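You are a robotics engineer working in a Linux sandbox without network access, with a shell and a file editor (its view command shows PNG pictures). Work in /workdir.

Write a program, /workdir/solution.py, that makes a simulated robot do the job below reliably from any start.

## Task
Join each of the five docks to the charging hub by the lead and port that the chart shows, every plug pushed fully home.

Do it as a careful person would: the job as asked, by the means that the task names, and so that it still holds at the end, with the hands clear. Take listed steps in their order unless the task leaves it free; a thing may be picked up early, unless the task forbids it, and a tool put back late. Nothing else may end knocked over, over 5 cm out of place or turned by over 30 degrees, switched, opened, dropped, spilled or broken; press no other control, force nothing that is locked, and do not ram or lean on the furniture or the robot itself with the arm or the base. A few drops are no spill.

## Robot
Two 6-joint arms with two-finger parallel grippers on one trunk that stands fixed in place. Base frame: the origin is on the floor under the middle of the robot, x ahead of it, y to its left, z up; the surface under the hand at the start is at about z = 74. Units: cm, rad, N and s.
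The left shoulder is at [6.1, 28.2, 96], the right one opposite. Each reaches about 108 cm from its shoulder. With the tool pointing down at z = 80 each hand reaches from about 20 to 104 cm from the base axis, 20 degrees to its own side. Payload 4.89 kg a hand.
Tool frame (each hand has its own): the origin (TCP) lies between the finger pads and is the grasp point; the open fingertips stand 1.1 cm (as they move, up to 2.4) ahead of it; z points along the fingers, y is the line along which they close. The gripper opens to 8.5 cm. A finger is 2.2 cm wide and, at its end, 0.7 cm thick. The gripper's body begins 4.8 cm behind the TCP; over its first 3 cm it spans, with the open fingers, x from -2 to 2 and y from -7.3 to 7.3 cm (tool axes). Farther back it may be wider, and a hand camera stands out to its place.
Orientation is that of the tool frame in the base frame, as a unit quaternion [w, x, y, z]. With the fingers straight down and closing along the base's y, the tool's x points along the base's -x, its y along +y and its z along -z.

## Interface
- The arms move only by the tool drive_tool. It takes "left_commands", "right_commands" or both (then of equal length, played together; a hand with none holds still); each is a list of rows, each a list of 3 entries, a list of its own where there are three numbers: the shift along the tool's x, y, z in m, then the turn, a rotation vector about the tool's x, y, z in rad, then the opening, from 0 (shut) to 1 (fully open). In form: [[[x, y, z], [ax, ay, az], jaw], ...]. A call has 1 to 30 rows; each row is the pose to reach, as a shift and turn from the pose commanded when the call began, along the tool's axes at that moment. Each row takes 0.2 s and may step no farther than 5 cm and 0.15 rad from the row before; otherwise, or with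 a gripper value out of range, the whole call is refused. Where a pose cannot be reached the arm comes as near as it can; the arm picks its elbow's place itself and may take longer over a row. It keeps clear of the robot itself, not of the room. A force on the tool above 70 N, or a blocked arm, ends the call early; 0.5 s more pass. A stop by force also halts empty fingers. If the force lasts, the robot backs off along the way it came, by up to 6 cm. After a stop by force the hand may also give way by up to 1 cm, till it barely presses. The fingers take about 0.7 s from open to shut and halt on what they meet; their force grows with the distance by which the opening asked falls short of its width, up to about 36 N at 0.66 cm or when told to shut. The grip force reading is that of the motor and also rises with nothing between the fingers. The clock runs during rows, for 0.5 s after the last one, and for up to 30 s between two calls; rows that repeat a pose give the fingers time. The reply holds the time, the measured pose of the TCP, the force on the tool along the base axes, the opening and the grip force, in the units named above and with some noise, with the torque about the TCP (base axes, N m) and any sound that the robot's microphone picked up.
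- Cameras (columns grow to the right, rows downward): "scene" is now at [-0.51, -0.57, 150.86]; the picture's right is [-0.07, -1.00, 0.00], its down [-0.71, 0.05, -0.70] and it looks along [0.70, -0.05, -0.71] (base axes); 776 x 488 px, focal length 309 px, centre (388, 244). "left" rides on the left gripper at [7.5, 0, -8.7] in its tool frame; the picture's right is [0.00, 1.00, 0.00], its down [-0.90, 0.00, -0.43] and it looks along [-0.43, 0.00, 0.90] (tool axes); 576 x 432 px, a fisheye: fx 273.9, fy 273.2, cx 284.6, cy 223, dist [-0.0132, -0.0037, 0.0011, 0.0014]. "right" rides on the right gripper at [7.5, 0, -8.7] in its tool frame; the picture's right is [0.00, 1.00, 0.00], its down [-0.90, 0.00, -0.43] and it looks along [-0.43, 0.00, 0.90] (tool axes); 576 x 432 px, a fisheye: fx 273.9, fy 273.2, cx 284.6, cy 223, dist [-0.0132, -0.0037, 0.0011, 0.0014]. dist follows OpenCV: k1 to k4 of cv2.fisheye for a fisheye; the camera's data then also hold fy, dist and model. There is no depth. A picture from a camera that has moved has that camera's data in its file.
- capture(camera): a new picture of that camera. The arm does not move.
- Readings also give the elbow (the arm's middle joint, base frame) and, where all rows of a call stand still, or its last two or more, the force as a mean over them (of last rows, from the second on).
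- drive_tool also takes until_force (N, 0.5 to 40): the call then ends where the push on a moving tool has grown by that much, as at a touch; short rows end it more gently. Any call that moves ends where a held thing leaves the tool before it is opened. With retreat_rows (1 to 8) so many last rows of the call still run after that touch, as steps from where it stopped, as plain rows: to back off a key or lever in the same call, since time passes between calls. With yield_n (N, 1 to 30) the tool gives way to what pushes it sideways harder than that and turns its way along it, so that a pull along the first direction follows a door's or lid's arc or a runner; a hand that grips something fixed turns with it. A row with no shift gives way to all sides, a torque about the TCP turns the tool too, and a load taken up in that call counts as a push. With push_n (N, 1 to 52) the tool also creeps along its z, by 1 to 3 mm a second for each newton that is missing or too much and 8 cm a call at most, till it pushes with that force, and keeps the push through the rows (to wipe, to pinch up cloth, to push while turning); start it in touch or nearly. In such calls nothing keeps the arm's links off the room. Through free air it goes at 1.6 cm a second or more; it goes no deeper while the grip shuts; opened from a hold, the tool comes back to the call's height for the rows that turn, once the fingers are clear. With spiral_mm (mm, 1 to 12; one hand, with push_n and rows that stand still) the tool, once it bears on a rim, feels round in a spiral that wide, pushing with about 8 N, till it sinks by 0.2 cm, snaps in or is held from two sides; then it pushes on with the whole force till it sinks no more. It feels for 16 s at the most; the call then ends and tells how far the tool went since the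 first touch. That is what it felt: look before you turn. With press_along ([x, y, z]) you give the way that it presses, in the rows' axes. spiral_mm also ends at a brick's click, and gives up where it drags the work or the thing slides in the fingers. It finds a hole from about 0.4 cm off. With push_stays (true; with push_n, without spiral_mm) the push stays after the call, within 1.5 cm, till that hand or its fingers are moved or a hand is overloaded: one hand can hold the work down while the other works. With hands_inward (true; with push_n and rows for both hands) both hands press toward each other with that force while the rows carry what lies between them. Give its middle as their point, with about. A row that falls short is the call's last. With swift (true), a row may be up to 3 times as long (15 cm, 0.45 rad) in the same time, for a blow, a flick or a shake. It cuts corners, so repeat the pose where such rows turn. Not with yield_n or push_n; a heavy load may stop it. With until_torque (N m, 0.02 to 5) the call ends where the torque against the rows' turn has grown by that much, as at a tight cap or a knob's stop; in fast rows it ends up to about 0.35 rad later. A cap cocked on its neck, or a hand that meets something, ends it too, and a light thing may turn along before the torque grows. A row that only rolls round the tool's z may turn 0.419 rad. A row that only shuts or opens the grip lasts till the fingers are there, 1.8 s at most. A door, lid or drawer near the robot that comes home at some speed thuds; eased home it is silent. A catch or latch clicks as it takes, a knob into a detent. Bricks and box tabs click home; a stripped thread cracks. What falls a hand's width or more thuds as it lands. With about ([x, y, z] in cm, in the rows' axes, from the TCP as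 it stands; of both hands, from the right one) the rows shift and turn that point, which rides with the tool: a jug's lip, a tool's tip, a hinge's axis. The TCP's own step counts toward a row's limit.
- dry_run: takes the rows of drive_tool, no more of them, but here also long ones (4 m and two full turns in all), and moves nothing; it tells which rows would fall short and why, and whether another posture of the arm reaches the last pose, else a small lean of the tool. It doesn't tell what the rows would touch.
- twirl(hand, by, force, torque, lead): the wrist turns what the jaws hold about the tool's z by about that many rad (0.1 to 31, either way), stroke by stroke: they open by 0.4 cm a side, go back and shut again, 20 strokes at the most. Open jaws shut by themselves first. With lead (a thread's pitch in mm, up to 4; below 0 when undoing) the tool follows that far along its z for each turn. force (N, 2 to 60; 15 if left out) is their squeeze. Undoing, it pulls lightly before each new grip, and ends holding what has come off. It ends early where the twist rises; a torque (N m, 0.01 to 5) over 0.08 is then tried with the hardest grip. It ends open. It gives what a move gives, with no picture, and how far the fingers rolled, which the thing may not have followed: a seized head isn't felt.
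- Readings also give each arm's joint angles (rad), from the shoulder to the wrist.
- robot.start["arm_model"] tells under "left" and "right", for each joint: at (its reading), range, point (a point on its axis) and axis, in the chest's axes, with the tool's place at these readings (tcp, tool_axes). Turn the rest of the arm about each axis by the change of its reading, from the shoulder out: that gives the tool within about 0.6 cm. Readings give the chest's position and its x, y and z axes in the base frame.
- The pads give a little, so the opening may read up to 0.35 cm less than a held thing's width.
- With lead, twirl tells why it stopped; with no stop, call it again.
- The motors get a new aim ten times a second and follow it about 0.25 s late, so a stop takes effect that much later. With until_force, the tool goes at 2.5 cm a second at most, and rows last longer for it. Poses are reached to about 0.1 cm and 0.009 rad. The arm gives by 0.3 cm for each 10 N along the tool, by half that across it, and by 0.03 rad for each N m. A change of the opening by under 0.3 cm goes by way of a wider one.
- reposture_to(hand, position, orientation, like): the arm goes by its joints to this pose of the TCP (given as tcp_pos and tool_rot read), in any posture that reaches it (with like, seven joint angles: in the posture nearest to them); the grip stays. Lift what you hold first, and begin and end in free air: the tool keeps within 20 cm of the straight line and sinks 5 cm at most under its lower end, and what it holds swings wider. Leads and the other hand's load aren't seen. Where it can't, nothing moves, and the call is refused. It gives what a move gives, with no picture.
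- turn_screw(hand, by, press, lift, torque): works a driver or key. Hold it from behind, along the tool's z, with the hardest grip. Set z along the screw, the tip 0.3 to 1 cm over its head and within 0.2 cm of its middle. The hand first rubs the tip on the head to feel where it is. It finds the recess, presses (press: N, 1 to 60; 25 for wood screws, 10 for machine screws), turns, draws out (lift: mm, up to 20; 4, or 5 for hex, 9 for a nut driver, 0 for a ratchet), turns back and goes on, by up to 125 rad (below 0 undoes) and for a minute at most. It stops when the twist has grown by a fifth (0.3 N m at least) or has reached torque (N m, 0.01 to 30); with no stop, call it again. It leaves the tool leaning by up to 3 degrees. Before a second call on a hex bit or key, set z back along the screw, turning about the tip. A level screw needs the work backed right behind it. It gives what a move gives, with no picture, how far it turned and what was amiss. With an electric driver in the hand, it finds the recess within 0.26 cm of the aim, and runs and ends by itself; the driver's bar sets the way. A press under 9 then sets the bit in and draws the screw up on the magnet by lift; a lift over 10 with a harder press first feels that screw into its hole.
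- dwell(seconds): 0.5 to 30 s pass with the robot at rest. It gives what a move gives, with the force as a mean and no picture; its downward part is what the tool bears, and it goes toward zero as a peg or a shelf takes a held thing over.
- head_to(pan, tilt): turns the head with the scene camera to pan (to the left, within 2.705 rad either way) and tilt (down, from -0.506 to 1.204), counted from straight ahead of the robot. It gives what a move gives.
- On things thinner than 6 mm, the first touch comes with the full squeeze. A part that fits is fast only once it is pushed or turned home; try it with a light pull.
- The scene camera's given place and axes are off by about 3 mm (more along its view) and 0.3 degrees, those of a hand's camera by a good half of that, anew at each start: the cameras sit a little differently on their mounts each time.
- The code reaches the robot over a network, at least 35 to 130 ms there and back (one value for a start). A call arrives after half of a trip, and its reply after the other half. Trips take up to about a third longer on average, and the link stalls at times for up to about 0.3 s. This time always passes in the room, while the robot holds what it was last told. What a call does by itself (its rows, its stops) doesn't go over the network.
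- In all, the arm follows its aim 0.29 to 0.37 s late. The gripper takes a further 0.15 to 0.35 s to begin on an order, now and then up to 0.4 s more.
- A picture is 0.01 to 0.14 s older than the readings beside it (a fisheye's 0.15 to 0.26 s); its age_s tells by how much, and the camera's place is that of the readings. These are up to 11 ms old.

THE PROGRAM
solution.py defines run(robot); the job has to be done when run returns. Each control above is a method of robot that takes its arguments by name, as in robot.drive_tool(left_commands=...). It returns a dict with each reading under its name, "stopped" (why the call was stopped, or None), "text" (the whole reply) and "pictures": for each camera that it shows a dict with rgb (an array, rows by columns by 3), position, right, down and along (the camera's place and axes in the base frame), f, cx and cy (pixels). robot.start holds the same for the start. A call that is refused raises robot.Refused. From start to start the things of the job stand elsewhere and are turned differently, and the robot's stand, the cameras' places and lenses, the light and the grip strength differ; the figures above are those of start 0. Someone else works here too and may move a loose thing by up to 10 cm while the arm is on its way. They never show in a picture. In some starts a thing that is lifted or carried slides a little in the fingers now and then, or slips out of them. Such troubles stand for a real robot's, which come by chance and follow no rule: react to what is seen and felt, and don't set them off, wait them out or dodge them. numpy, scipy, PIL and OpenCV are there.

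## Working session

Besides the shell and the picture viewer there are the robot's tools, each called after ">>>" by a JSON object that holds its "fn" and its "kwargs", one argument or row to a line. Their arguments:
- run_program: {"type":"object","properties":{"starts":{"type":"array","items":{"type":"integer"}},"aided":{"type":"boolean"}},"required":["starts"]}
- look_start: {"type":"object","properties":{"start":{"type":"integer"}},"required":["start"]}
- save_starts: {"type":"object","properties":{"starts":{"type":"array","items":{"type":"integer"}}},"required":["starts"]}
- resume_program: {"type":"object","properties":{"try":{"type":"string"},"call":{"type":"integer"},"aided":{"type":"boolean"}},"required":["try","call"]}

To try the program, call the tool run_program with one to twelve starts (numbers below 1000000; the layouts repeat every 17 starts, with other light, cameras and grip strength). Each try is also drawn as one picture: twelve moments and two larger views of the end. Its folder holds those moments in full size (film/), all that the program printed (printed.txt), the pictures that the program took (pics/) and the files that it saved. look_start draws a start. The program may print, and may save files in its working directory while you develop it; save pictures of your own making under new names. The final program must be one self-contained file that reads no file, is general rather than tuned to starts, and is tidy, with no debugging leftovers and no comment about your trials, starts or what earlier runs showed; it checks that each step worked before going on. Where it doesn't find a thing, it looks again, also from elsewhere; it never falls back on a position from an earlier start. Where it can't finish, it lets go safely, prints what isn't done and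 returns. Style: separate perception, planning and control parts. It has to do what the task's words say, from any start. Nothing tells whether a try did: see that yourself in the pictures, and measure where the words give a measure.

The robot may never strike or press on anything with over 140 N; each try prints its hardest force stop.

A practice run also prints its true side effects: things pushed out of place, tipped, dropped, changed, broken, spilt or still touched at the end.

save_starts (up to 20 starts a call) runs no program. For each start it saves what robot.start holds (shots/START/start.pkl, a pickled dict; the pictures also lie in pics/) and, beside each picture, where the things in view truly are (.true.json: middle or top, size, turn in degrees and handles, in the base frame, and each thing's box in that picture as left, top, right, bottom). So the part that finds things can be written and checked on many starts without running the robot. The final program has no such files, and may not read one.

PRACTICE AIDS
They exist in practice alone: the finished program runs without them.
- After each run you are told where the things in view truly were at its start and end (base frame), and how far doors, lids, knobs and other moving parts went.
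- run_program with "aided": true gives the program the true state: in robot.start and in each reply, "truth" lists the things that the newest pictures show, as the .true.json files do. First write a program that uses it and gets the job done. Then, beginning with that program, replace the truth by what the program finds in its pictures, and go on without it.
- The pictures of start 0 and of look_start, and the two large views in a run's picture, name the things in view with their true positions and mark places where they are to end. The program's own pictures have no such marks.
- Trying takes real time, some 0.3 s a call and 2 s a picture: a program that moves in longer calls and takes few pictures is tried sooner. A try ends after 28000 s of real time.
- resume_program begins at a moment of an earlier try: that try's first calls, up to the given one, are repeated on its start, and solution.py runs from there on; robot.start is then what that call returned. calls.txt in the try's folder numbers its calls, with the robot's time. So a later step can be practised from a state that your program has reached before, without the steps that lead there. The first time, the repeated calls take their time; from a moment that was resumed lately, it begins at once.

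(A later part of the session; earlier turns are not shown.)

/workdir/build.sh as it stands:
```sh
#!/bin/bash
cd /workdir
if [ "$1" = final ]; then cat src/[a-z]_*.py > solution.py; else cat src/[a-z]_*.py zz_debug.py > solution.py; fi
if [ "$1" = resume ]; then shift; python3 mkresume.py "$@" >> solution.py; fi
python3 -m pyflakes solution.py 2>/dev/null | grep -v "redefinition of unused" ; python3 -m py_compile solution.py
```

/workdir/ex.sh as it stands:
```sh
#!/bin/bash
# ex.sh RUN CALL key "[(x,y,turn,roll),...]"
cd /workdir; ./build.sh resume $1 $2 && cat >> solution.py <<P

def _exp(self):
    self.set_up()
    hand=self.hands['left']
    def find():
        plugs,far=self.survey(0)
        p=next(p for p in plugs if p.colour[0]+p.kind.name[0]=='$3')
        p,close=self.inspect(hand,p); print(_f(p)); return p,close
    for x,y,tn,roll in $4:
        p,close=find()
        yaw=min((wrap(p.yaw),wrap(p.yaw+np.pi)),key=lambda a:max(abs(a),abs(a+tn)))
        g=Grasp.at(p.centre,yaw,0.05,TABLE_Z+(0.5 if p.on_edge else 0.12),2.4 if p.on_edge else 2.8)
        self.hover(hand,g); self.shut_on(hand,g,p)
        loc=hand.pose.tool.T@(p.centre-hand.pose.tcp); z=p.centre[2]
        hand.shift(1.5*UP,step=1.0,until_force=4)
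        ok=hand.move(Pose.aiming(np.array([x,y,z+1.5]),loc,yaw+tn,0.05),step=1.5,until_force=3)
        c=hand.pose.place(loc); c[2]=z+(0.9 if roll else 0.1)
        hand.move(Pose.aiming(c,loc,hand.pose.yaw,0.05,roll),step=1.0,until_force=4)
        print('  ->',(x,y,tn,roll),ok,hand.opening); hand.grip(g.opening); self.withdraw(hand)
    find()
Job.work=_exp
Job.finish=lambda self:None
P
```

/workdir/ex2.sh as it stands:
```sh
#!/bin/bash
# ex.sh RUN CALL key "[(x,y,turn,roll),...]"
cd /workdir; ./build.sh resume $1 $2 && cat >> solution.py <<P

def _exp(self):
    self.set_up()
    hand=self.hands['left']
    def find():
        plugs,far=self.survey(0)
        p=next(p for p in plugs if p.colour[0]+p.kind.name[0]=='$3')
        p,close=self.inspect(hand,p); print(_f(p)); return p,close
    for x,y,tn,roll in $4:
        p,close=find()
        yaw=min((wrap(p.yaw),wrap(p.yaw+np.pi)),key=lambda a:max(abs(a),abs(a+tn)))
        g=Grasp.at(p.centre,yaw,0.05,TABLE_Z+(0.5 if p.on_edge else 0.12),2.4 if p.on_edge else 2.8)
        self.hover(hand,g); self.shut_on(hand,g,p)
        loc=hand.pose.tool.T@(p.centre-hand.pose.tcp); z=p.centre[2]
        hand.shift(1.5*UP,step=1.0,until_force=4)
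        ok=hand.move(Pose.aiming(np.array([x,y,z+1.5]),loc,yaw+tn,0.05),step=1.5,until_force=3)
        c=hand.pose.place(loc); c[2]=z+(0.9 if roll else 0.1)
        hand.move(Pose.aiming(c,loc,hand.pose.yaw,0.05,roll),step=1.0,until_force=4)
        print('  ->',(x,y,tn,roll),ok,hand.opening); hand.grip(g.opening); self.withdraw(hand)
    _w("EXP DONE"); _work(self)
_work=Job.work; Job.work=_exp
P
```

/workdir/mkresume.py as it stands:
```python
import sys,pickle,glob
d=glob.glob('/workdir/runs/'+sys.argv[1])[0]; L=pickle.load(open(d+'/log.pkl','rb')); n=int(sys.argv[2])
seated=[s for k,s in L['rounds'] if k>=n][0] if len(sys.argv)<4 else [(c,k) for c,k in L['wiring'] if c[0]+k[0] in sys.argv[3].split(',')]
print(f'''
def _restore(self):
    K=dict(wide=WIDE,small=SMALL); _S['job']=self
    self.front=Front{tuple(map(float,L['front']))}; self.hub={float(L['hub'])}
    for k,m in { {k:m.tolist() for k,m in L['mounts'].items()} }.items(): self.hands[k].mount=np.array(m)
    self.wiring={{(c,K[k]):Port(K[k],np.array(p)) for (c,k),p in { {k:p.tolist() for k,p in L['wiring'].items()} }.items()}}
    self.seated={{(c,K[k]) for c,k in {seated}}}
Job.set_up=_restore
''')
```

```bash
cd /workdir && sed -n '/EXP DONE/,/CHECK\|check_all/p' runs/028_start133/log.txt | cut -c1-210 | head -70
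```

```text
EXP DONE
> work []
 #22 look5 left 
 #23 look6 right 
 SURVEY bs(54,23,2.6 m0.01 c1.99)
 > study [Plug(blue small [54.29 23.35 74.4 ] y2.56 p0.00 r0.00 m0.01) .]
  > inspect [left Plug(blue small [54.29 23.35 74.4 ] y2.56 p0.00 r0.00 m0.01)]
   #27 look7 left 
   #29 look8 left 
   #31 look9 left 
  < inspect [Plug(blue small [54.33 23.35 74.4 ] y2.56 p0.00 r0.00 m0.04) .]
    TRUE ([54.4, 23.3, 74.4], 2.57)
  > best_step [Plug(blue small [54.33 23.35 74.4 ] y2.56 p0.00 r0.00 m0.04) . .]
   < trapped_length 0.00
   < plugging_grasp Grasp(Pose([55.09 22.85 76.76] [2.56 0.3  0.  ]) o2.50)
   < plan_drag Drag(Grasp(Pose([57.33 21.34 76.48] [-0.61  0.04  0.  ]) o1.30) -> Pose([56.16 17.61 76.66] [-1.37  0.04  0.  ]) c6.5)
  < best_step Step(plug_in l:bs c0)
 < study [Step(plug_in l:bs c0) set()]
 > carry_out [Step(plug_in l:bs c0)]
  > plug_in [left Plug(blue small [54.33 23.35 74.4 ] y2.56 p0.00 r0.00 m0.04) Grasp(Pose([55.09 22.85 76.76] [2.56 0.3  0.  ]) o2.50)]
   > take [left Plug(blue small [54.33 23.35 74.4 ] y2.56 p0.00 r0.00 m0.04) Grasp(Pose([55.09 22.85 76.76] [2.56 0.3  0.  ]) o2.50)]
    #36 look10 left 
    > shut_on [left Grasp(Pose([55.09 22.85 76.76] [2.56 0.3  0.  ]) o2.50) Plug(blue small [54.33 23.35 74.4 ] y2.56 p0.00 r0.00 m0.04)]
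     #37 t689.8 l n4 Pose([55.19 22.72 77.99] [2.56 0.29 0.  ]) F [-0.1  0.7 -0.1] w 2.46 [4] 
     #38 t690.9 l n2 Pose([55.13 22.86 77.7 ] [ 2.56  0.3  -0.  ]) F [ 0.3  0.  -0.6] w 2.46 [4] 
     #39 t692.2 l n3 Pose([54.97 22.9  76.8 ] [ 2.56  0.3  -0.  ]) F [-0.8 -0.1  0.3] w 2.46 [4] 
     #40 t693.3 l n2 Pose([55.15 22.88 76.81] [2.55 0.29 0.  ]) F [0.3 0.2 0.7] w 2.46 [4] 
     #41 t695.6 l n5 Pose([55.15 22.87 76.81] [2.55 0.29 0.  ]) F [ 0.1  0.1 -0. ] w 1.33  
   < take Hold(blue small [-0.21  0.    2.58] l0.293)
   #42 look11 left TRUE blue small plug [54.4, 23.4, 74.4] tilt 90 local [-0.18 -0.03  2.57]
   > bring [left Hold(blue small [-0.21  0.    2.58] l0.293) Port[79.97 22.49 77.98]]
    #43 t698.8 l n3 Pose([55.15 22.94 82.53] [2.55 0.29 0.  ]) F [-0.1 -0.3 -0.5] w 1.33 [5] 
    #44 t701.9 l n12 Pose([55.14 22.91 82.57] [1.   0.29 0.  ]) F [-0.4  0.4 -0.7] w 1.33 [5] 
    #45 t710.5 l n10 Pose([75.06 22.42 82.59] [-0.   0.3  0. ]) F [ 0.3  0.1 -0.8] w 1.33 [5] 
    #46 t712.2 l n2 Pose([76.09 22.4  80.36] [-0.   0.3  0. ]) F [ 0.9  0.8 -0.6] w 1.33 [5] 
   #47 look12 left TRUE blue small plug [77.0, 22.4, 78.0] tilt 90 local [-0.18 -0.01  2.52]
   > insert [left Hold(blue small [-0.21  0.    2.58] l0.293) Port[79.97 22.49 77.98]]
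    #48 t713.7 l n3 Pose([76.62 22.54 80.4 ] [-0.    0.29 -0.  ]) F [ 0.2 -0.4  0.5] w 1.33 [8] 
    #49 t717.0 l n13 Pose([77.66 22.57 80.35] [-0.    0.28 -0.01]) F [-0.1  0.3 -0.6] w 1.33 [18] heard: snap stopped in row 13 (left hand): FORCE
    #50 t719.2 l n8 Pose([77.84 22.57 80.33] [ 0.    0.28 -0.01]) F [-1.4 -0.7 -1.3] w 1.33 [21.90] stopped in row 7 (left hand): FORCE
   > let_go [left]
    #51 t721.3 l n5 Pose([77.84 22.56 80.42] [ 0.    0.29 -0.  ]) F [-0.2  0.2 -0.5] w 2.25  
    #52 t723.0 l n3 Pose([77.19 22.61 82.96] [ 0.    0.29 -0.  ]) F [-0.5 -0.2 -1.1] w 2.25 [6] 
   > is_home [left [blue small]]
    #54 look13 left 
    < seat_gap 0.10
    < seat_overhang 0.02
    < seat_skew 0.03
    > push_again [left [blue small] 0.10]
     #56 t729.6 l n4 Pose([77.55 22.57 80.19] [-0.   0.3  0. ]) F [-0.6 -0.4  0.3] w 2.47 [4] 
     #57 t732.1 l n7 Pose([77.54 22.55 80.21] [0.01 0.3  0.  ]) F [-0.2 -0.7  0.3] w 1.34 [2] 
     #58 t734.1 l n8 Pose([77.58 22.54 80.24] [ 0.01  0.29 -0.  ]) F [-1.8  0.7  0.5] w 1.34 [21.76] stopped in row 7 (left hand): FORCE
     > let_go [left]
      #59 t736.2 l n5 Pose([77.7  22.6  80.24] [0.01 0.31 0.  ]) F [-0.6  0.1  0.1] w 2.25  
      #60 t738.0 l n3 Pose([76.96 22.54 82.67] [0.01 0.31 0.  ]) F [ 0.  -0.3  0.1] w 2.25 [6] 
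    < push_again True
    #62 look14 left 
    < seat_gap 0.05
    < seat_overhang -0.02
    < seat_skew 0.00
   < is_home True
  > withdraw [left]
   #63 t741.0 l n1 Pose([74.06 22.52 88.94] [-0.    0.31 -0.01]) F [0.2 0.2 0.5] w 2.25  
 > check_all []
```

```bash
cd /workdir && ./ex2.sh 027_start133 389 bs "[(53,20,2.0,0),(51,17,0.9,0)]"
```

```text
(no output)
```

>>> {"fn": "resume_program", "kwargs": {
  "try": "027_start133",
  "call": 388,
  "aided": true
}}

```text
start 133: the program ran to its end; ended at 834 s after 126 calls; force stops 0; side effects: none; picture: runs/029_start133/film.png
truly, at the start (base frame, cm): yellow lead middle [60.4, 13.0, 74.2]; yellow wide plug middle [70.2, 20.7, 74.4], turned -71.0 degrees; yellow small plug middle [72.8, 13.1, 74.4], turned -71.0 degrees; blue lead middle [58.1, 28.0, 74.2]; blue wide plug middle [68.6, 34.7, 74.4], turned -76.0 degrees; blue small plug middle [70.4, 26.9, 74.4], turned -76.0 degrees; white lead middle [55.7, -6.7, 74.3]; white wide plug middle [67.1, -1.3, 74.4], turned -86.0 degrees; white small plug middle [67.8, -9.4, 74.4], turned -82.0 degrees; red lead middle [61.5, 0.5, 74.2]; red wide plug middle [73.0, 5.2, 74.4], turned -85.0 degrees; red small plug middle [73.5, -2.8, 74.4], turned -85.0 degrees; green lead middle [61.7, -34.4, 74.2]; green wide plug middle [71.8, -27.1, 74.4], turned -73.0 degrees; green small plug middle [74.0, -34.8, 74.4], turned -73.0 degrees
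truly, at the end (base frame, cm): yellow lead middle [71.2, 20.7, 76.2]; yellow wide plug middle [78.7, 8.6, 78.0], turned -90.0 degrees; yellow small plug middle [78.6, 33.0, 78.0], turned -90.0 degrees; blue lead middle [68.5, 16.3, 76.1]; blue wide plug middle [78.7, 12.2, 78.0], turned -90.0 degrees; blue small plug middle [78.6, 22.5, 78.0], turned -90.0 degrees; white lead middle [68.1, -6.1, 76.0]; white wide plug middle [78.7, 5.0, 78.0], turned -90.0 degrees; white small plug middle [78.6, -12.5, 78.0], turned -90.0 degrees; red lead middle [68.3, -10.4, 76.1]; red wide plug middle [78.7, -2.2, 78.0], turned -90.0 degrees; red small plug middle [78.6, -22.4, 78.0], turned -90.0 degrees; green lead middle [71.4, -15.5, 77.1]; green wide plug middle [78.7, 1.4, 78.0], turned -90.0 degrees; green small plug middle [78.6, -32.5, 78.0], turned -90.0 degrees
Plug(blue small [68.08 26.25 74.4 ] y1.15 p0.00 r0.00 m0.03)
  -> (53, 20, 2.0, 0) True 1.35
Plug(blue small [53.64 19.67 74.4 ] y2.77 p0.00 r0.00 m0.05)
  -> (51, 17, 0.9, 0) True 1.34
seated 10 calls 126 t 834.0 cpu 12
```

```bash
cd /workdir && sed -n '/EXP DONE/,/CHECK\|check_all/p' runs/029_start133/log.txt | grep -v "look[0-9]" | cut -c1-190 | head -60
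```

```text
EXP DONE
> work []
 SURVEY bs(52,17,3.0 m0.01 c1.77)
 > study [Plug(blue small [51.75 17.03 74.4 ] y2.98 p0.00 r0.00 m0.01) .]
  > inspect [left Plug(blue small [51.75 17.03 74.4 ] y2.98 p0.00 r0.00 m0.01)]
  < inspect [Plug(blue small [51.82 17.05 74.4 ] y2.98 p0.00 r0.00 m0.05) .]
    TRUE ([51.8, 17.1, 74.4], 2.98)
  > best_step [Plug(blue small [51.82 17.05 74.4 ] y2.98 p0.00 r0.00 m0.05) . .]
   < trapped_length 0.00
   < plugging_grasp Grasp(Pose([52.71 16.9  76.76] [2.98 0.3  0.  ]) o2.50)
   < plan_drag Drag(Grasp(Pose([55.37 16.44 76.48] [-0.19  0.04  0.  ]) o1.30) -> Pose([56.8  12.8  76.66] [-0.81  0.04  0.  ]) c7.6)
  < best_step Step(swing_round l:bs c1)
 < study [Step(swing_round l:bs c1) set()]
 > carry_out [Step(swing_round l:bs c1)]
  > swing_round [left Plug(blue small [51.82 17.05 74.4 ] y2.98 p0.00 r0.00 m0.05) Drag(Grasp(Pose([51.7  17.07 76.59] [-0.16  0.05  0.  ]) o2.60) -> Pose([57.88 19.15 76.69] [-2.16  0.05  0
   > shut_on [left Grasp(Pose([51.7  17.07 76.59] [-0.16  0.05  0.  ]) o2.60) Plug(blue small [51.82 17.05 74.4 ] y2.98 p0.00 r0.00 m0.05)]
    #60 t725.8 l n4 Pose([51.74 17.17 77.73] [-0.16  0.05 -0.  ]) F [-0.2  0.2 -0.1] w 2.56 [4] 
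    #61 t726.9 l n2 Pose([51.68 17.   77.51] [-0.17  0.04 -0.  ]) F [-0.4  0.4 -0.2] w 2.56 [4] 
    #62 t728.2 l n3 Pose([51.68 16.99 76.56] [-0.16  0.05  0.01]) F [-0.4 -0.5 -1. ] w 2.56 [4] 
    #63 t729.3 l n2 Pose([51.71 17.11 76.68] [-0.17  0.04 -0.  ]) F [-0.3  0.3 -0.3] w 2.56 [4] 
    #64 t730.4 l n2 Pose([51.73 17.12 76.56] [-0.16  0.05  0.  ]) F [-0.2  0.2  0.7] w 2.56 [4] 
    #65 t732.6 l n5 Pose([51.72 17.09 76.49] [-0.16  0.05  0.  ]) F [-0.3 -0.3  0.4] w 1.36  
   #66 t733.9 l n2 Pose([51.74 17.01 78.11] [-0.16  0.05  0.  ]) F [-0.1  0.1 -0.6] w 1.36 [4] 
   #67 t737.6 l n15 Pose([57.95 19.2  78.1 ] [-2.16  0.05  0.  ]) F [ 0.4 -0.4  0.1] w 1.36 [3] 
   #68 t739.1 l n2 Pose([57.84 19.19 76.68] [-2.17  0.05 -0.  ]) F [-0.4  0.6  0.1] w 1.36 [4] 
   #69 t740.6 l n3 Pose([57.85 19.22 76.67] [-2.17  0.04 -0.  ]) F [ 0.   0.2 -0.1] w 2.7  
  > withdraw [left]
   #70 t744.2 l n4 Pose([57.84 19.22 84.  ] [-2.17  0.04 -0.  ]) F [-1.5 -0.2 -1.3] w 2.63 [8] 
   #71 t748.7 l n18 Pose([54.76 19.21 89.03] [ 0.   0.3 -0. ]) F [0.5 0.3 0.2] w 2.63  
 SURVEY bs(59,20,2.0 m0.01 c0.08)
 > study [Plug(blue small [58.78 20.15 74.4 ] y2.01 p0.00 r0.00 m0.01) .]
  > inspect [left Plug(blue small [58.78 20.15 74.4 ] y2.01 p0.00 r0.00 m0.01)]
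  < inspect [Plug(blue small [58.83 20.17 74.4 ] y2.01 p0.00 r0.00 m0.03) .]
    TRUE ([58.8, 20.1, 74.4], 2.01)
  > best_step [Plug(blue small [58.83 20.17 74.4 ] y2.01 p0.00 r0.00 m0.03) . .]
   < trapped_length 0.00
   < plugging_grasp Grasp(Pose([59.21 19.35 76.76] [2.01 0.3  0.  ]) o2.50)
   < plan_drag Drag(Grasp(Pose([60.36 16.92 76.48] [-1.03  0.04  0.  ]) o1.30) -> Pose([59.53 13.1  76.66] [-1.55  0.04  0.  ]) c5.9)
  < best_step Step(plug_in l:bs c0)
 < study [Step(plug_in l:bs c0) set()]
 > carry_out [Step(plug_in l:bs c0)]
  > plug_in [left Plug(blue small [58.83 20.17 74.4 ] y2.01 p0.00 r0.00 m0.03) Grasp(Pose([59.21 19.35 76.76] [2.01 0.3  0.  ]) o2.50)]
   > take [left Plug(blue small [58.83 20.17 74.4 ] y2.01 p0.00 r0.00 m0.03) Grasp(Pose([59.21 19.35 76.76] [2.01 0.3  0.  ]) o2.50)]
    > shut_on [left Grasp(Pose([59.21 19.35 76.76] [2.01 0.3  0.  ]) o2.50) Plug(blue small [58.83 20.17 74.4 ] y2.01 p0.00 r0.00 m0.03)]
     #87 t773.1 l n4 Pose([59.17 19.31 78.03] [ 2.01  0.3  -0.  ]) F [-0.2 -1.   0.3] w 2.59 [4] 
     #88 t774.2 l n2 Pose([59.21 19.42 77.63] [ 2.01  0.3  -0.  ]) F [-1.   0.   0.8] w 2.59 [4] 
     #89 t775.5 l n3 Pose([59.23 19.39 76.79] [2.   0.31 0.  ]) F [0.1 0.3 0.1] w 2.59 [4] 
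     #90 t777.8 l n5 Pose([59.23 19.39 76.79] [2.   0.31 0.  ]) F [-0.1 -0.1 -0. ] w 1.37  
   < take Hold(blue small [-0.11  0.    2.54] l0.310)
   > bring [left Hold(blue small [-0.11  0.    2.54] l0.310) Port[79.97 22.49 77.98]]
    #92 t781.0 l n3 Pose([59.31 19.3  82.71] [2.   0.31 0.  ]) F [ 0.7  0.3 -0.6] w 1.37 [5] 
    #93 t783.3 l n8 Pose([59.25 19.33 82.6 ] [ 1.    0.31 -0.01]) F [-0.2  0.2  0.4] w 1.37 [5] 
    #94 t790.5 l n9 Pose([75.01 22.58 82.65] [0.   0.31 0.  ]) F [ 1.1 -0.1 -0.3] w 1.37 [5] 
    #95 t792.2 l n2 Pose([76.17 22.4  80.37] [-0.    0.31 -0.  ]) F [ 0.6 -0.4 -0.8] w 1.37 [5] 
   > insert [left Hold(blue small [-0.11  0.    2.54] l0.310) Port[79.97 22.49 77.98]]
    #97 t793.7 l n3 Pose([76.68 22.53 80.28] [-0.    0.31 -0.  ]) F [ 0.8 -0.2  0.2] w 1.37 [8] 
    #98 t794.8 l n2 Pose([76.77 22.5  80.38] [0.01 0.31 0.  ]) F [1.4 0.7 0.1] w 1.37 [8] 
    #99 t797.8 l n13 Pose([77.78 22.51 80.33] [0.  0.3 0. ]) F [-0.9  0.2  1.8] w 1.37 [18] heard: snap stopped in row 12 (left hand): FORCE
    #100 t799.7 l n8 Pose([77.83 22.52 80.29] [0.  0.3 0. ]) F [-0.9  0.6 -1.5] w 1.37 [21.10] stopped in row 6 (left hand): FORCE
   > let_go [left]
```

```bash
cd /workdir && cat src/b_station.py src/c_chart.py
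```

```text
# ---------------------------------------------------------------------------
# Perception: the hub and the docks
# ---------------------------------------------------------------------------

@dataclass
class Front:
    """The upright plane in which the fronts of the hub and the docks stand."""
    distance: float
    yaw: float

    @property
    def inward(self):
        return heading(self.yaw)

    @property
    def rightward(self):
        return heading(self.yaw - np.pi / 2)

    def point(self, along, height, before=0.0):
        return (self.distance - before) * self.inward + along * self.rightward + (TABLE_Z + height) * UP

    def along(self, point):
        return point @ self.rightward

    def before(self, point):
        return self.distance - point @ self.inward

    def picture(self, view, along, heights):
        points = grid(self.point(0.0, 0.0), self.rightward, UP, along, heights)
        rgb, seen = view.sample(points)
        return rgb.mean(axis=2), seen


def find_front(views):
    """Sweeps an upright plane through the room to where two views agree on what it shows."""
    def agreement(front, step):
        along, heights = np.arange(-60, 60, step), np.arange(5.0, 0.5, -step)
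        details, both = [], True
        for view in views:
            grey, seen = front.picture(view, along, heights)
            grey = np.log(grey + 10)
            details.append(cv2.GaussianBlur(grey, (0, 0), 0.7) - cv2.blur(grey, (13, 1)))
            both = both & seen
        a, b = (np.clip(d, -0.25, 0.25) * both for d in details)
        return (a * b).sum() / np.sqrt((a * a).sum() * (b * b).sum() + 1e-9)

    def best(distances, yaws, step):
        fronts = [Front(d, y) for d in distances for y in yaws]
        scores = [agreement(f, step) for f in fronts]
        return fronts[int(np.argmax(scores))], max(scores)

    front, _ = best(np.arange(64, 98, 0.6), np.arange(-0.3, 0.31, 0.03), 0.4)
    front, score = best(front.distance + np.arange(-0.6, 0.61, 0.15),
                        front.yaw + np.arange(-0.03, 0.031, 0.005), 0.2)
    return front if score > 0.3 else None


def soft_box(xs, ys, width, height, blur):
    def edge(values, size):
        return 1 / (1 + np.exp(np.clip(1.7 * (np.abs(values) - size / 2) / blur, -30, 30)))
    return np.outer(edge(ys, height), edge(xs, width))


def port_pattern(kind, step, blur):
    """A hub's port is a light rim on a dark front, a dock's a dark slot in a light one."""
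    xs, ys = (step * np.arange(-round(half / step), round(half / step) + 1) for half in (1.1, 0.6))
    if kind is WIDE:
        pattern = soft_box(xs, ys, 1.52, 0.76, blur) - 1.25 * soft_box(xs, ys, 1.34, 0.58, blur)
    else:
        pattern = -soft_box(xs, ys, 0.95, 0.38, blur)
    return pattern.astype(np.float32)


def peak_offset(values):
    a, b, c = values
    return 0.5 * (a - c) / min(a - 2 * b + c, -1e-9)


def spot_ports(view, front, kind, span):
    """The points on the front, within span, at which a view shows ports for this kind of plug."""
    step = 0.04
    along = np.arange(span[0] - 1.2, span[1] + 1.2, step)
    heights = np.arange(PORT_HEIGHT + 1.3, PORT_HEIGHT - 1.3, -step)
    grey, seen = front.picture(view, along, heights)
    blur = 0.8 * np.linalg.norm(front.point(np.mean(span), PORT_HEIGHT) - view.position) / view.focal[0]
    pattern = port_pattern(kind, step, blur)
    rows, columns = pattern.shape
    score = cv2.matchTemplate(grey, pattern, cv2.TM_CCOEFF_NORMED)
    peaks = (score == ndimage.maximum_filter(score, (41, 61))) & (score > (0.5 if kind is WIDE else 0.75))
    found = []
    for r, c in np.argwhere(peaks[1:-1, 1:-1]) + 1:
        window = np.s_[r:r + rows, c:c + columns]
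        if seen[window].all() and grey[window].std() > 0.08 * grey[window].mean():
            row = r + rows // 2 + peak_offset(score[r - 1:r + 2, c])
            column = c + columns // 2 + peak_offset(score[r, c - 1:c + 2])
            found.append(front.point(along[0] + step * column, heights[0] - step * row))
    return found


def find_hub(front, views):
    """Where along the front the dark hub stands between the light docks."""
    step = 0.5
    along = np.arange(-60, 60, step)
    profiles = []
    for view in views:
        grey, seen = front.picture(view, along, np.arange(4.6, 2.4, -0.2))
        distance = np.abs(along - front.along(view.position)) + 1000 * ~seen.all(axis=0)
        profiles.append((np.log(np.median(grey, axis=0) + 10), distance))
    profile = np.where(profiles[0][1] < profiles[1][1], profiles[0][0], profiles[1][0])
    offsets = np.abs(np.arange(-19, 19 + step, step))
    dark, light = offsets < 9.5, offsets > 11.5
    return along[np.argmax(np.convolve(profile, light / light.sum() - dark / dark.sum(), "same")[40:-40]) + 40]


@dataclass(eq=False)
class Port:
    """A socket: the middle of its mouth, and the pixels at which some views show it."""
    kind: Kind
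    point: np.ndarray
    sightings: list = field(default_factory=list)


def gather_ports(views, front, hub):
    """The five hub ports and five dock ports, left to right, that these views show most often."""
    ports = []
    for view in views:
        for middle in hub + np.arange(-56, 57, 7.0):
            kind = WIDE if abs(middle - hub) < 10 else SMALL
            line = front.point(middle, PORT_HEIGHT) - view.position
            if np.linalg.norm(line) > 36 or line @ front.inward < 0.55 * np.linalg.norm(line):
                continue
            for point in spot_ports(view, front, kind, (middle - 3.7, middle + 3.7)):
                port = next((p for p in ports if p.kind is kind and np.linalg.norm(p.point - point) < 1.2), None)
                if port is None:
                    port = Port(kind, point)
                    ports.append(port)
                if all(other is not view for other, _ in port.sightings):
                    port.sightings.append((view, view.project(point)))
    ports = sorted((port for port in ports if len(port.sightings) > 1), key=lambda port: -len(port.sightings))
    chosen = [port for kind in KINDS for port in [p for p in ports if p.kind is kind][:len(COLOURS)]]
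    return sorted(chosen, key=lambda port: front.along(port.point))


def adjust(ports, front):
    """Fits the ports' places, the front and both cameras' mounts to all sightings at once.

    Moves the ports to their fitted places; returns the front, the mounts and the errors in pixels.
    """
    def unpack(values):
        fitted = Front(values[0], values[1])
        mounts = dict(zip(SIDES, values[3:15].reshape(2, 6) * MOUNT_SPREAD))
        offsets = values[15:].reshape(-1, 3)
        points = [fitted.point(along, values[2] + 0.03 * up, 0.03 * out) for along, up, out in offsets]
        return fitted, mounts, points

    def misses(values):
        _, mounts, points = unpack(values)
        for view in {view for port in ports for view, _ in port.sightings}:
            view.remount(mounts[view.side])
        return np.array([view.project(point) - pixel
                         for port, point in zip(ports, points) for view, pixel in port.sightings])

    def residuals(values):
        priors = np.concatenate([[(values[2] - PORT_HEIGHT) / 0.015], values[3:15], values[16::3], values[17::3]])
        return np.concatenate([misses(values).ravel() / 0.2, priors])

    start = [front.distance, front.yaw, PORT_HEIGHT] + [0.0] * 12
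    start += [value for port in ports for value in (front.along(port.point), 0.0, 0.0)]
    values = least_squares(residuals, start, loss="soft_l1", f_scale=2.0, x_scale="jac", max_nfev=40).x
    front, mounts, points = unpack(values)
    for port, point in zip(ports, points):
        port.point = point
    return front, mounts, np.linalg.norm(misses(values), axis=1)


def locate_ports(views, front, hub):
    """All ten ports, with the front and the cameras' mounts that go with them; None if these views fall short."""
    for _ in range(3):
        ports = gather_ports(views, front, hub)
        if len(ports) < 4:
            return None
        rough = front
        front, mounts, misses = adjust(ports, rough)
        moved = max(abs(rough.before(port.point)) for port in ports)
        if len(ports) == 2 * len(COLOURS) and moved < 0.15:
            return (ports, front, mounts) if np.percentile(misses, 90) < 1.5 else None
    return None


# ---------------------------------------------------------------------------
# Perception: the chart
# ---------------------------------------------------------------------------

def ramp(values, low, high):
    return np.clip((values - low) / (high - low), 0.0, 1.0)


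def colour_shares(relative):
    """How much of each lead colour there is in RGB values given relative to a grey ground."""
    r, g, b = np.moveaxis(np.log(np.maximum(relative, 0.0) + 0.15), -1, 0)
    warmth = (g - b) / np.maximum(r - b, 0.05)
    coolness = (g - r) / np.maximum(b - r, 0.05)
    return {
        "blue": ramp(b - r, 0.2, 0.9) * ramp(-coolness, -1.0, -0.8),
        "green": ramp(g - r, 0.1, 0.6) * ramp(coolness, 0.9, 1.1) * ramp(g - b, 0.0, 0.1),
        "red": ramp(r - g, 0.2, 0.9) * ramp(-warmth, -0.5, -0.35),
        "yellow": ramp(g - b, 0.25, 0.95) * ramp(warmth, 0.35, 0.5) * ramp(-warmth, -1.25, -1.05),
    }


def port_label(port, front):
    """The print beside a port, cut to its outline: a light digit over a hub port, a dark word under a dock's."""
    half, top, bottom, sign = (1.3, 7.0, 4.7, 1) if port.kind is WIDE else (4.1, 2.8, 0.4, -1)
    view = min((view for view, _ in port.sightings), key=lambda v: np.linalg.norm(v.position - port.point))
    grey, _ = front.picture(view, front.along(port.point) + np.arange(-half, half, 0.04), np.arange(top, bottom, -0.04))
    ink = ndimage.white_tophat(sign * grey, 21)
    labels, _ = ndimage.label(ink > 0.55 * np.percentile(ink, 99))
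    letters = [k for k, window in enumerate(ndimage.find_objects(labels), 1)
               if 15 < labels[window].shape[0] < 50 and k not in labels[:, [0, -1]]]
    rows, columns = np.nonzero(np.isin(labels, letters)) if letters else np.nonzero(np.ones_like(labels))
    return sign * ink[max(rows.min() - 3, 0):rows.max() + 4, max(columns.min() - 3, 0):columns.max() + 4]


def likeness(label, strip, heights):
    """The best correlation of a label with any part of a strip, at these heights in pixels."""
    best = -1.0
    for height, squeeze in itertools.product(heights, np.geomspace(0.6, 1.4, 18)):
        width = round(label.shape[1] / label.shape[0] * height * squeeze)
        if width < strip.shape[1]:
            pattern = cv2.resize(label, (width, height), interpolation=cv2.INTER_AREA)
            best = max(best, cv2.matchTemplate(strip, pattern, cv2.TM_CCOEFF_NORMED).max())
    return best


def number_tiles(rgb, seen, step):
    """The middles (column, row) of the five dark tiles that begin the chart's rows, top down."""
    light = rgb.max(axis=2)
    paper = ndimage.grey_closing(light, round(6 / step))
    dark = ndimage.binary_closing((light < 0.5 * paper) & seen)
    dark = ndimage.binary_opening(ndimage.binary_fill_holes(dark), np.ones((round(1.6 / step),) * 2))
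    labels, _ = ndimage.label(dark)
    middles = [[(w[1].start + w[1].stop - 1) / 2, (w[0].start + w[0].stop - 1) / 2]
               for w in ndimage.find_objects(labels) if 2.0 < max(labels[w].shape) * step < 6.5
               and (ndimage.binary_erosion(dark[w], iterations=3) & (light[w] > 0.55 * paper[w])).any()]
    middles = np.array(sorted(middles, key=lambda middle: middle[1]))
    best, tiles = 0.25, None
    for top, bottom in itertools.combinations(middles, 2):
        pitch = (bottom - top) / (len(COLOURS) - 1)
        if 2.5 < pitch[1] * step < 7.0 and abs(pitch[0]) < 0.3 * pitch[1]:
            gaps = np.linalg.norm(top + np.outer(range(len(COLOURS)), pitch) - middles[:, None], axis=2)
            if gaps.min(axis=0).max() < best * pitch[1]:
                best, tiles = gaps.min(axis=0).max() / pitch[1], middles[gaps.argmin(axis=0)]
    return tiles


def chart_rows(view, front, hub):
    """The chart's rows as level strips, 40 pixels from row to row, each beginning with its tile."""
    step = 0.1
    points = grid(front.point(hub, 0.0, -19.0), front.rightward, UP, np.arange(-45, 45, step), np.arange(42, 2, -step))
    rgb, seen = view.sample(points)
    tiles = number_tiles(rgb, seen, step)
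    if tiles is None:
        return None
    down = (tiles[-1] - tiles[0]) / (len(tiles) - 1)

    def strip(tile, slope):
        across = down[1] * np.array([1.0, slope])
        pixels = grid(tile, across, down, np.arange(-28, 340) / 40, np.arange(-20, 21) / 40).astype(np.float32)
        return cv2.remap(rgb, pixels[..., 0], pixels[..., 1], cv2.INTER_LINEAR)

    def crispness(strip):
        return (np.diff(strip[9:32, 55:190].mean(axis=1), axis=0) ** 2).sum()

    return [max((strip(tile, slope) for slope in np.arange(-0.25, 0.25, 0.008)), key=crispness) for tile in tiles]


def assign(scores):
    """The best column for each row, and by how much that beats the best other assignment."""
    rows, columns = linear_sum_assignment(scores, maximize=True)
    totals = sorted(scores[rows, list(order)].sum() for order in itertools.permutations(columns))
    return columns, totals[-1] - totals[-2]


def row_scores(strip, labels):
    """How well a row of the chart matches each lead's colour, each hub port's digit and each dock's word."""
    paper = np.percentile(strip[:, 60:180], 80, axis=(0, 1))
    shares = colour_shares(np.median(strip[18:23, 60:180], axis=(0, 1)) / paper)
    shares["white"] = 1 - max(shares.values())
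    grey = strip.mean(axis=2)
    return ([shares[colour] for colour in COLOURS],
            [likeness(label, grey[2:-2, 8:48], range(20, 33, 2)) for label in labels[WIDE]],
            [likeness(label, grey[5:-5, 170:], range(12, 24, 2)) for label in labels[SMALL]])


def read_chart(views, front, hub, ports):
    """The port for each plug, as a dict by (colour, kind); empty if the chart is not read surely."""
    sockets = {kind: [port for port in ports if port.kind is kind] for kind in KINDS}
    labels = {kind: [port_label(port, front) for port in sockets[kind]] for kind in KINDS}
    charts = filter(None, (chart_rows(view, front, hub) for view in views))
    scores = np.array([[row_scores(strip, labels) for strip in strips] for strips in charts])
    if not len(scores):
        return {}
    (colours, *orders), margins = zip(*map(assign, scores.max(axis=0).transpose(1, 0, 2)))
    if min(margins) < 0.15:
        return {}
    return {(COLOURS[colour], kind): sockets[kind][k]
            for kind, order in zip(KINDS, orders) for colour, k in zip(colours, order)}
```

```bash
cd /workdir && cat src/d_leads.py
```

```text
# ---------------------------------------------------------------------------
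# Perception: the leads and their plugs
# ---------------------------------------------------------------------------

UNSEEN = 9.0
FAIR_MISFIT = 0.45
COURSE_STEP = 0.5


class LeadPicture:
    """A view of the table in front of the hub, split up by the colours of the leads."""

    def __init__(self, view, front):
        self.view = view
        pixels = view.pixels()
        points, self.distance = view.on_level(pixels, TABLE_Z + 0.45)
        before = front.before(points)
        self.table = view.sees(pixels) & (before > 0.6) & (before < 50) & (np.abs(front.along(points)) < 62)
        rgb = cv2.GaussianBlur(view.rgb, (0, 0), 0.6)
        ground = np.median(rgb[self.table], axis=0) if self.table.any() else rgb.mean(axis=(0, 1))
        relative = rgb / ground
        self.brightness = relative.min(axis=2)
        coarse = np.where(self.table, self.brightness, 1.0)[::6, ::6]
        shade = cv2.resize(ndimage.percentile_filter(coarse, 40, 13), self.table.shape[::-1])
        self.shares = colour_shares(relative)
        tinted = np.clip(3 * sum(self.shares.values()), 0, 1)
        self.shares["white"] = ramp(self.brightness / shade, 1.2, 1.7) * (1 - tinted)
        self.telling = {colour: self.table if colour == "white" else view.clear for colour in COLOURS}

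    def others(self, colour):
        return np.max([share for other, share in self.shares.items() if other != colour], axis=0)

    def ridges(self, colour):
        """A map that is 1 along the middle of this colour's cable and all over its plugs, and 0 far from them."""
        smooth = cv2.GaussianBlur(self.shares[colour].astype(np.float32), (0, 0), 1.3)
        faintest = np.interp(self.distance, [20, 45], [0.4, 0.14])
        return smooth / np.maximum(cv2.dilate(smooth, np.ones((7, 7), np.uint8)), faintest)

    def thick_spots(self, colour):
        """Points on the table where this colour is too thick to be a cable, thickest first."""
        mask = ((self.shares[colour] > 0.5) & self.table).astype(np.uint8)
        radius = cv2.distanceTransform(mask, cv2.DIST_L2, 5) * self.distance / self.view.focal[0]
        labels, _ = ndimage.label((radius > 0.36) & (self.distance < 55))
        spots = []
        for label, window in enumerate(ndimage.find_objects(labels), 1):
            part = radius[window] * (labels[window] == label)
            row, column = ndimage.center_of_mass(part > 0.75 * part.max())
            pixel = np.array([column + window[1].start, row + window[0].start])
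            if part.max() < 1.6:
                spots.append((part.max(), self.view.on_level(pixel, TABLE_Z + 0.45)[0]))
        return [point for _, point in sorted(spots, key=lambda spot: -spot[0])]


@dataclass
class Plug:
    """A plug's pose: the middle of its body, its heading, and how it is pitched and rolled."""
    colour: str
    kind: Kind
    centre: np.ndarray
    yaw: float
    pitch: float = 0.0
    roll: float = 0.0
    misfit: float = 1.0

    @property
    def axes(self):
        return Rotation.from_euler("ZYX", [self.yaw, self.pitch, self.roll]).as_matrix()

    @property
    def key(self):
        return self.colour, self.kind

    @property
    def breadth(self):
        return self.kind.width * abs(np.cos(self.roll)) + self.kind.height * abs(np.sin(self.roll))

    @property
    def lies_flat(self):
        return abs(self.roll) < 0.3 and abs(self.pitch) < 0.2

    @property
    def on_edge(self):
        return abs(self.roll) > 0.7

    def place(self, local):
        return self.centre + np.asarray(local) @ self.axes.T

    def tail(self, length=0.0):
        """The point so far behind the end of the sleeve."""
        return self.place([-BODY_LENGTH / 2 - SLEEVE_LENGTH - length, 0.0, 0.0])


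def plug_parts(kind):
    """Corner points of a plug's convex parts in its own axes: body, sleeve, cable and shell."""
    half = np.array([BODY_LENGTH, kind.width, kind.height]) / 2
    insets = EDGE_ROUNDING * (1 - np.eye(3))
    body = np.vstack([box_corners(inset - half, half - inset) for inset in insets])

    def rod(*rings):
        angles = np.arange(8) * np.pi / 4
        return np.array([[x, r * np.cos(a), r * np.sin(a)] for x, r in rings for a in angles])

    end = -half[0] - SLEEVE_LENGTH
    shell = np.array([kind.shell_length, kind.shell_width / 2, kind.shell_height / 2])
    return (body, rod((-half[0] + 0.2, 0.34), (end, 0.27)),
            rod((end + 0.2, CABLE_RADIUS), (end - 1.0, CABLE_RADIUS)),
            box_corners([half[0] - 0.2, -shell[1], -shell[2]], shell + [half[0], 0, 0]))


PLUG_PARTS = {kind: plug_parts(kind) for kind in KINDS}


def outside(corners, pixels):
    """About how far each pixel lies outside the convex hull of the projected corners; negative inside."""
    hull = cv2.convexHull(corners.astype(np.float32), returnPoints=False)[:, 0]
    hull = corners[hull]
    edges = np.roll(hull, -1, axis=0) - hull
    normals = edges[:, ::-1] * [1, -1] / np.maximum(np.linalg.norm(edges, axis=1, keepdims=True), 1e-9)
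    return (pixels @ normals.T - (hull * normals).sum(axis=1)).max(axis=1)


class Outline:
    """Compares a plug's outline with its colour in some pictures, near a given point."""

    def __init__(self, pictures, colour, near):
        self.patches = []
        for picture in pictures:
            view, share = picture.view, picture.shares[colour]
            scale = view.focal[0] / np.linalg.norm(near - view.position)
            radius = int(3.4 * scale)
            offsets = np.arange(-radius, radius + 1, max(1, round(radius / 32)))
            offsets = np.stack(np.meshgrid(offsets, offsets), axis=-1).reshape(-1, 2)
            pixels = np.round(view.project(near)).astype(int) + offsets[np.hypot(*offsets.T) < radius]
            pixels = pixels[view.sees(pixels)]
            at = pixels[:, 1], pixels[:, 0]
            disc = cv2.getStructuringElement(cv2.MORPH_ELLIPSE, (2 * round(0.33 * scale) + 1,) * 2)
            thick = cv2.dilate(cv2.morphologyEx(share, cv2.MORPH_OPEN, disc), np.ones((5, 5), np.uint8))
            known = (1 - picture.others(colour)[at]) * picture.telling[colour][at]
            known *= 1 - 0.6 * ramp(share[at] - thick[at], 0.1, 0.5)
            self.patches.append((view, pixels.astype(float), scale, share[at], known))

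    def _layers(self, plug):
        """For each picture and pixel: the expected share, the mismatch, and the distance from the plug in cm.

        A white plug's shell and shaded sides may look white or not.
        """
        body, sleeve, cable, shell = (plug.place(part) for part in PLUG_PARTS[plug.kind])
        sure, unsure = [body, sleeve, cable], []
        if plug.colour == "white":
            sure, unsure = [body[body[:, 2] > plug.centre[2]], sleeve, cable], [body, shell]
        for view, pixels, scale, share, known in self.patches:
            gaps = np.array([outside(view.project(part), pixels) for part in sure + unsure])
            covers = 0.5 - 0.5 * np.tanh(gaps)
            drawn = np.vstack([covers[:len(sure)], np.minimum(covers[len(sure):], share)]).max(axis=0)
            yield drawn * known, (drawn - share) * known, gaps.min(axis=0) / scale

    def residuals(self, plug):
        return np.concatenate([mismatch for _, mismatch, _ in self._layers(plug)])

    def misfit(self, plug):
        """The squared mismatch as a share of the plug's area in the pictures; what lies apart from it counts little."""
        drawn, mismatch, gaps = map(np.concatenate, zip(*self._layers(plug)))
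        weights = np.interp(gaps, [0.25, 0.5], [1.0, 0.1])
        return (weights * mismatch ** 2).sum() / drawn.sum() if drawn.sum() > 20 else UNSEEN

    def fit(self, build, start, priors=None, rounds=12):
        """The plug build(values) that fits best; priors(values) adds residuals."""
        def residuals(values):
            extra = priors(values) if priors else []
            return np.concatenate([self.residuals(build(values)), extra])

        def jacobian(values):
            base = residuals(values)
            return np.stack([(residuals(values + step) - base) / 0.01
                             for step in 0.01 * np.eye(len(values))], axis=1)

        result = least_squares(residuals, np.asarray(start, float), jacobian, x_scale="jac",
                               max_nfev=rounds, xtol=1e-4, ftol=1e-3, method="lm")
        plug = build(result.x)
        plug.yaw = wrap(plug.yaw)
        plug.misfit = self.misfit(plug)
        return plug


def resting_height(kind, roll):
    return TABLE_Z + (kind.height * abs(np.cos(roll)) + kind.width * abs(np.sin(roll))) / 2


def fit_lying_plug(pictures, colour, near, kinds):
    """For each kind, the plug that best explains a thick spot if it rests on the table, flat or on edge."""
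    outline = Outline(pictures, colour, near)

    def lying(kind, roll):
        return lambda v: Plug(colour, kind, np.array([v[0], v[1], resting_height(kind, roll)]), v[2], 0.0, roll)

    def best_from(points, kind):
        flat = lying(kind, 0.0)
        starts = sorted(([*point[:2], yaw] for point in points for yaw in np.arange(16) * np.pi / 8),
                        key=lambda start: outline.misfit(flat(start)))
        others = [start for start in starts[1:4] if abs(np.sin(start[2] - starts[0][2])) > 0.6]
        chosen = (starts[0], np.add(starts[0], [0, 0, np.pi]), *others[:1])
        return min((outline.fit(flat, start, rounds=8) for start in chosen), key=lambda plug: plug.misfit)

    rough = best_from([near], kinds[-1])
    if 0.15 < rough.misfit < 0.8:
        ring = [rough.centre + 0.9 * heading(yaw) for yaw in np.arange(8) * np.pi / 4]
        rough = min(rough, best_from(ring, kinds[0]), key=lambda plug: plug.misfit)
    return {kind: min((outline.fit(lying(kind, roll), [*rough.centre[:2], rough.yaw]) for roll in (0.0, np.pi / 2)),
                      key=lambda plug: plug.misfit + 0.02 * plug.roll) for kind in kinds}


def plug_candidates(pictures, colour, kinds, taken, limit):
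    """Fits for all spots of this colour that look like a plug and are none of the taken points, best first."""
    spots = [(np.linalg.norm(spot - picture.view.position), spot, picture)
             for picture in pictures for spot in picture.thick_spots(colour)]
    candidates, tried = [], []
    for _, spot, picture in sorted(spots, key=lambda entry: entry[0]):
        line = unit(spot - picture.view.position)
        if any(np.linalg.norm(np.cross(point - spot, line)) < 2.0 for point in taken + tried):
            continue
        fits = fit_lying_plug([picture], colour, spot, kinds)
        best = min(fits.values(), key=lambda plug: plug.misfit)
        if best.misfit < limit:
            candidates.append((best.misfit, fits))
            tried.append(best.centre)
    return [fits for _, fits in sorted(candidates, key=lambda entry: entry[0])]


def loose_plugs(pictures, colour, kinds, taken, limit=FAIR_MISFIT):
    """The plugs of a lead, of these kinds, that lie on the table."""
    found = plug_candidates(pictures, colour, kinds, taken, limit)[:len(kinds)]
    if len(found) == 2:
        wider, narrower = sorted(found, key=lambda fits: fits[WIDE].misfit - fits[SMALL].misfit)
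        return [wider[WIDE], narrower[SMALL]]
    return [min(fits.values(), key=lambda plug: plug.misfit) for fits in found]


def refine_plug(pictures, plug):
    """A plug that was fitted as resting on the table, or a tilted or raised one if that fits clearly better."""
    def build(values):
        return Plug(plug.colour, plug.kind, values[:3], *values[3:])

    def raised(rise):
        start = np.array([*plug.centre, plug.yaw, 0.0, plug.roll])
        towards = unit(pictures[0].view.position - plug.centre)
        start[:3] += rise * towards / towards[2]
        outline = Outline(pictures, plug.colour, start[:3])
        return outline.fit(build, start, lambda values: (values - start)[4:] * 10.0, rounds=16)

    free = min(map(raised, (0.0, 1.0, 2.0) if plug.misfit > 0.15 else (0.0,)), key=lambda fit: fit.misfit)
    return free if free.misfit < plug.misfit - max(0.02, 0.45 * plug.misfit) else plug


def seat_picture(view, front, port, colour, across, out, level=0.5):
    """A level cut through a seated plug: its colours, values that bring out the plug, and whether all is seen."""
    origin = port.point + level * port.kind.height * UP
    rgb, seen = view.sample(grid(origin, front.rightward, -front.inward, across, out))
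    values = np.log(rgb + 10) if colour == "white" else rgb - rgb.mean(axis=2, keepdims=True)
    return rgb, values - values.mean(axis=(0, 1)), seen.all()


def seat_gap(view, front, port, colour):
    """The gap between a plug's body and its port, or None if no such plug is seen in the port."""
    across, out = np.arange(-1.5, 1.51, 0.05), np.arange(-0.35, 1.6, 0.05)
    rgb, values, seen = seat_picture(view, front, port, colour, across, out)
    if not seen:
        return None
    best = (0.0, 0.0)
    for gap, shift in itertools.product(np.arange(-0.2, 1.0, 0.05), np.arange(-0.2, 0.21, 0.05)):
        body = np.outer(out > gap, np.abs(across - shift) < port.kind.width / 2 + 0.05)
        explained = (values[body].mean(axis=0) ** 2).sum() * body.sum() / (1 - body.mean()) / (values ** 2).sum()
        best = max(best, (explained, gap))
    middle = rgb[np.outer(out > 1.1, np.abs(across) < 0.4)].mean(axis=0)
    beside = rgb[np.outer(out > 0.0, np.abs(across) > 1.2)].mean(axis=0)
    shares = colour_shares(2 * middle / middle.max() / (beside / beside.max()))
    shares["white"] = 0.3 * (middle.sum() > 1.15 * beside.sum())
    return best[1] if best[0] > 0.45 and shares[colour] == max(*shares.values(), 0.2) else None


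def seat_skew(view, front, port, colour):
    """The angle by which the sides of a plug in a port run askew."""
    step = 0.02
    across, out = np.arange(-1.6, 1.61, step), np.arange(0.45, 2.4, 0.05)
    _, values, _ = seat_picture(view, front, port, colour, across, out)
    edges = np.linalg.norm(ndimage.gaussian_filter1d(values, 2, axis=1, order=1), axis=2)
    edges /= edges.max(axis=1, keepdims=True) + 1e-6

    def sharpness(skew):
        profile = np.mean([np.interp(across + skew * (y - out.mean()), across, row) for y, row in zip(out, edges)], 0)
        return sum(profile[np.abs(across - side * port.kind.width / 2) < 0.35].max() for side in (1, -1))

    return max(np.arange(-0.15, 0.151, 0.005), key=sharpness)


def seat_overhang(view, front, port, colour):
    """How much farther out the back of a plug in a port seems than it should, as when it droops or is not quite in."""
    across, out = np.arange(0.4, port.kind.width / 2 - 0.1, 0.04), BODY_LENGTH + np.arange(-0.4, 0.6, 0.02)
    _, values, _ = seat_picture(view, front, port, colour, np.concatenate([-across, across]), out, -0.5)
    edges = np.linalg.norm(ndimage.gaussian_filter1d(values.mean(axis=1), 3, axis=0, order=1), axis=1)
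    return out[np.argmax(edges)] - (BODY_LENGTH - EDGE_ROUNDING)


def seat_fault(view, front, port, colour):
    """How far a plug in a port is from sitting true; 1 is the least that a picture tells surely."""
    overhang = seat_overhang(view, front, port, colour)
    return max(abs(seat_skew(view, front, port, colour)) / 0.023, overhang / 0.07, -overhang / 0.11)


class Clutter:
    """Points on the leads, by colour: each pixel of a lead is set at the height at which other pictures agree."""

    HEIGHTS = np.arange(CABLE_RADIUS, 5.2, 0.1)

    def __init__(self, pictures, front):
        self.points = {colour: np.zeros((0, 3)) for colour in COLOURS}
        self.add(pictures, front)

    def add(self, pictures, front):
        """Takes in what these pictures show where nothing was known yet."""
        for colour, known in self.points.items():
            points = self._triangulate(pictures, front, colour)
            if len(known):
                points = points[cKDTree(known[:, :2]).query(points[:, :2])[0] > 0.3]
            self.points[colour] = np.vstack([known, points])

    def _triangulate(self, pictures, front, colour):
        ridges = [picture.ridges(colour) for picture in pictures]
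        supports = [np.where(picture.telling[colour], np.maximum(ridge, 0.5 * picture.others(colour)), 0.6)
                    for picture, ridge in zip(pictures, ridges)]
        found = []
        for picture, ridge in zip(pictures, ridges):
            pixels = np.argwhere((ridge > 0.88) & picture.telling[colour] & (picture.distance < 48))[::2, ::-1]
            points, _ = picture.view.on_level(pixels[:, None], TABLE_Z + self.HEIGHTS)
            support = np.mean([ndimage.map_coordinates(values, other.view.project(points).T[::-1], order=1, cval=0.6).T
                               for other, values in zip(pictures, supports) if other is not picture], axis=0)
            support *= front.before(points) > 0.5
            best = np.arange(len(pixels)), np.argmax(support - 0.04 * self.HEIGHTS, axis=1)
            points, bulky = points[best], cv2.blur(picture.shares[colour], (11, 11))[tuple(pixels.T[::-1])] > 0.6
            points[bulky, 2] = np.maximum(points[bulky, 2], TABLE_Z + 0.6)
            found.append(points[support[best] > np.where(best[1] > 0, 0.7, 0.56)])
        points = np.vstack(found)
        return points[cKDTree(points).query_ball_point(points, 0.4, return_length=True) > 2]

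    def apart_from(self, plug, course=(), colours=COLOURS):
        """The points of these colours that belong neither to this plug nor to the given course of its cable."""
        parts = []
        for colour in colours:
            points = self.points[colour]
            x, y, z = ((points - plug.centre) @ turn("z", plug.yaw)).T
            own = (x > 1.0) & (x < 2.6) & (np.abs(y) < 0.9) & (z < 0.45) & (colour == "white")
            if colour == plug.colour:
                own |= (x > -3.0) & (x < 1.9) & (np.abs(y) < plug.breadth / 2 + 0.3)
                if len(course):
                    own |= cKDTree(course[:, :2]).query(points[:, :2])[0] < 0.5
            parts.append(points[~own])
        return np.vstack(parts)

    def course(self, plug, length=22.0):
        """Evenly spaced points along a plug's cable from its sleeve on, as far as it can be followed."""
        points = self.points[plug.colour]
        course, lengths, way = [plug.tail()], [0.0], -heading(plug.yaw)
        while lengths[-1] < length:
            ahead, aside, up = ((points - course[-1]) @ turn("z", bearing(way))).T
            cone = ((ahead > 0.45) & (ahead < 5.0)
                    & (np.abs(aside) < 0.2 + 0.6 * ahead) & (np.abs(up) < 0.6 + 0.7 * ahead))
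            if cone.sum() < 6:
                break
            nearest = np.argsort((ahead + 1.5 * np.abs(aside) + 0.5 * np.abs(up))[cone])[:6]
            seed = points[cone][nearest[3]]
            here = np.median(points[cone & (np.linalg.norm(points - seed, axis=1) < 0.35)], axis=0)
            step = (here - course[-1]) * [1, 1, 0]
            way = unit(0.4 * way + step)
            course.append(here)
            lengths.append(lengths[-1] + np.linalg.norm(step))
        marks = np.arange(COURSE_STEP, lengths[-1], COURSE_STEP)
        return np.stack([np.interp(marks, lengths, values) for values in np.transpose(course)], axis=1)
```

```bash
cd /workdir && ./build.sh final && cp -r src src_030 && python3 - <<'P'
import re,ast,collections
s=open('solution.py').read(); t=ast.parse(s)
words=collections.Counter(re.findall(r'\w+',s))
names=[n.name for n in ast.walk(t) if isinstance(n,(ast.FunctionDef,ast.ClassDef))]+[x.id for n in t.body if isinstance(n,ast.Assign) for x in n.targets if isinstance(x,ast.Name)]
print('unused',[n for n in names if words[n]<2 and not n.startswith('__')])
print('long',[i for i,l in enumerate(s.split('\n'),1) if len(l)>120], len(s.split('\n')))
print(re.findall(r'.*(?:open\(|truth|pickle|print\().*',s))
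P
ls runs/027_start131 runs/020_start131; df -h /workdir | tail -1
```

```text
unused []
long [] 1748
['                print(f"Not done: the {kind.name} plug of the {colour} lead is not home.")', '            print(f"Stopped: {trouble}.")']
runs/020_start131:
calls.txt
film
film.png
pics
printed.txt
solution.py

runs/027_start131:
calls.txt
film
film.png
log.pkl
log.txt
pics
printed.txt
solution.py
/dev/vda        252G  2.9G   79G   4% /
```

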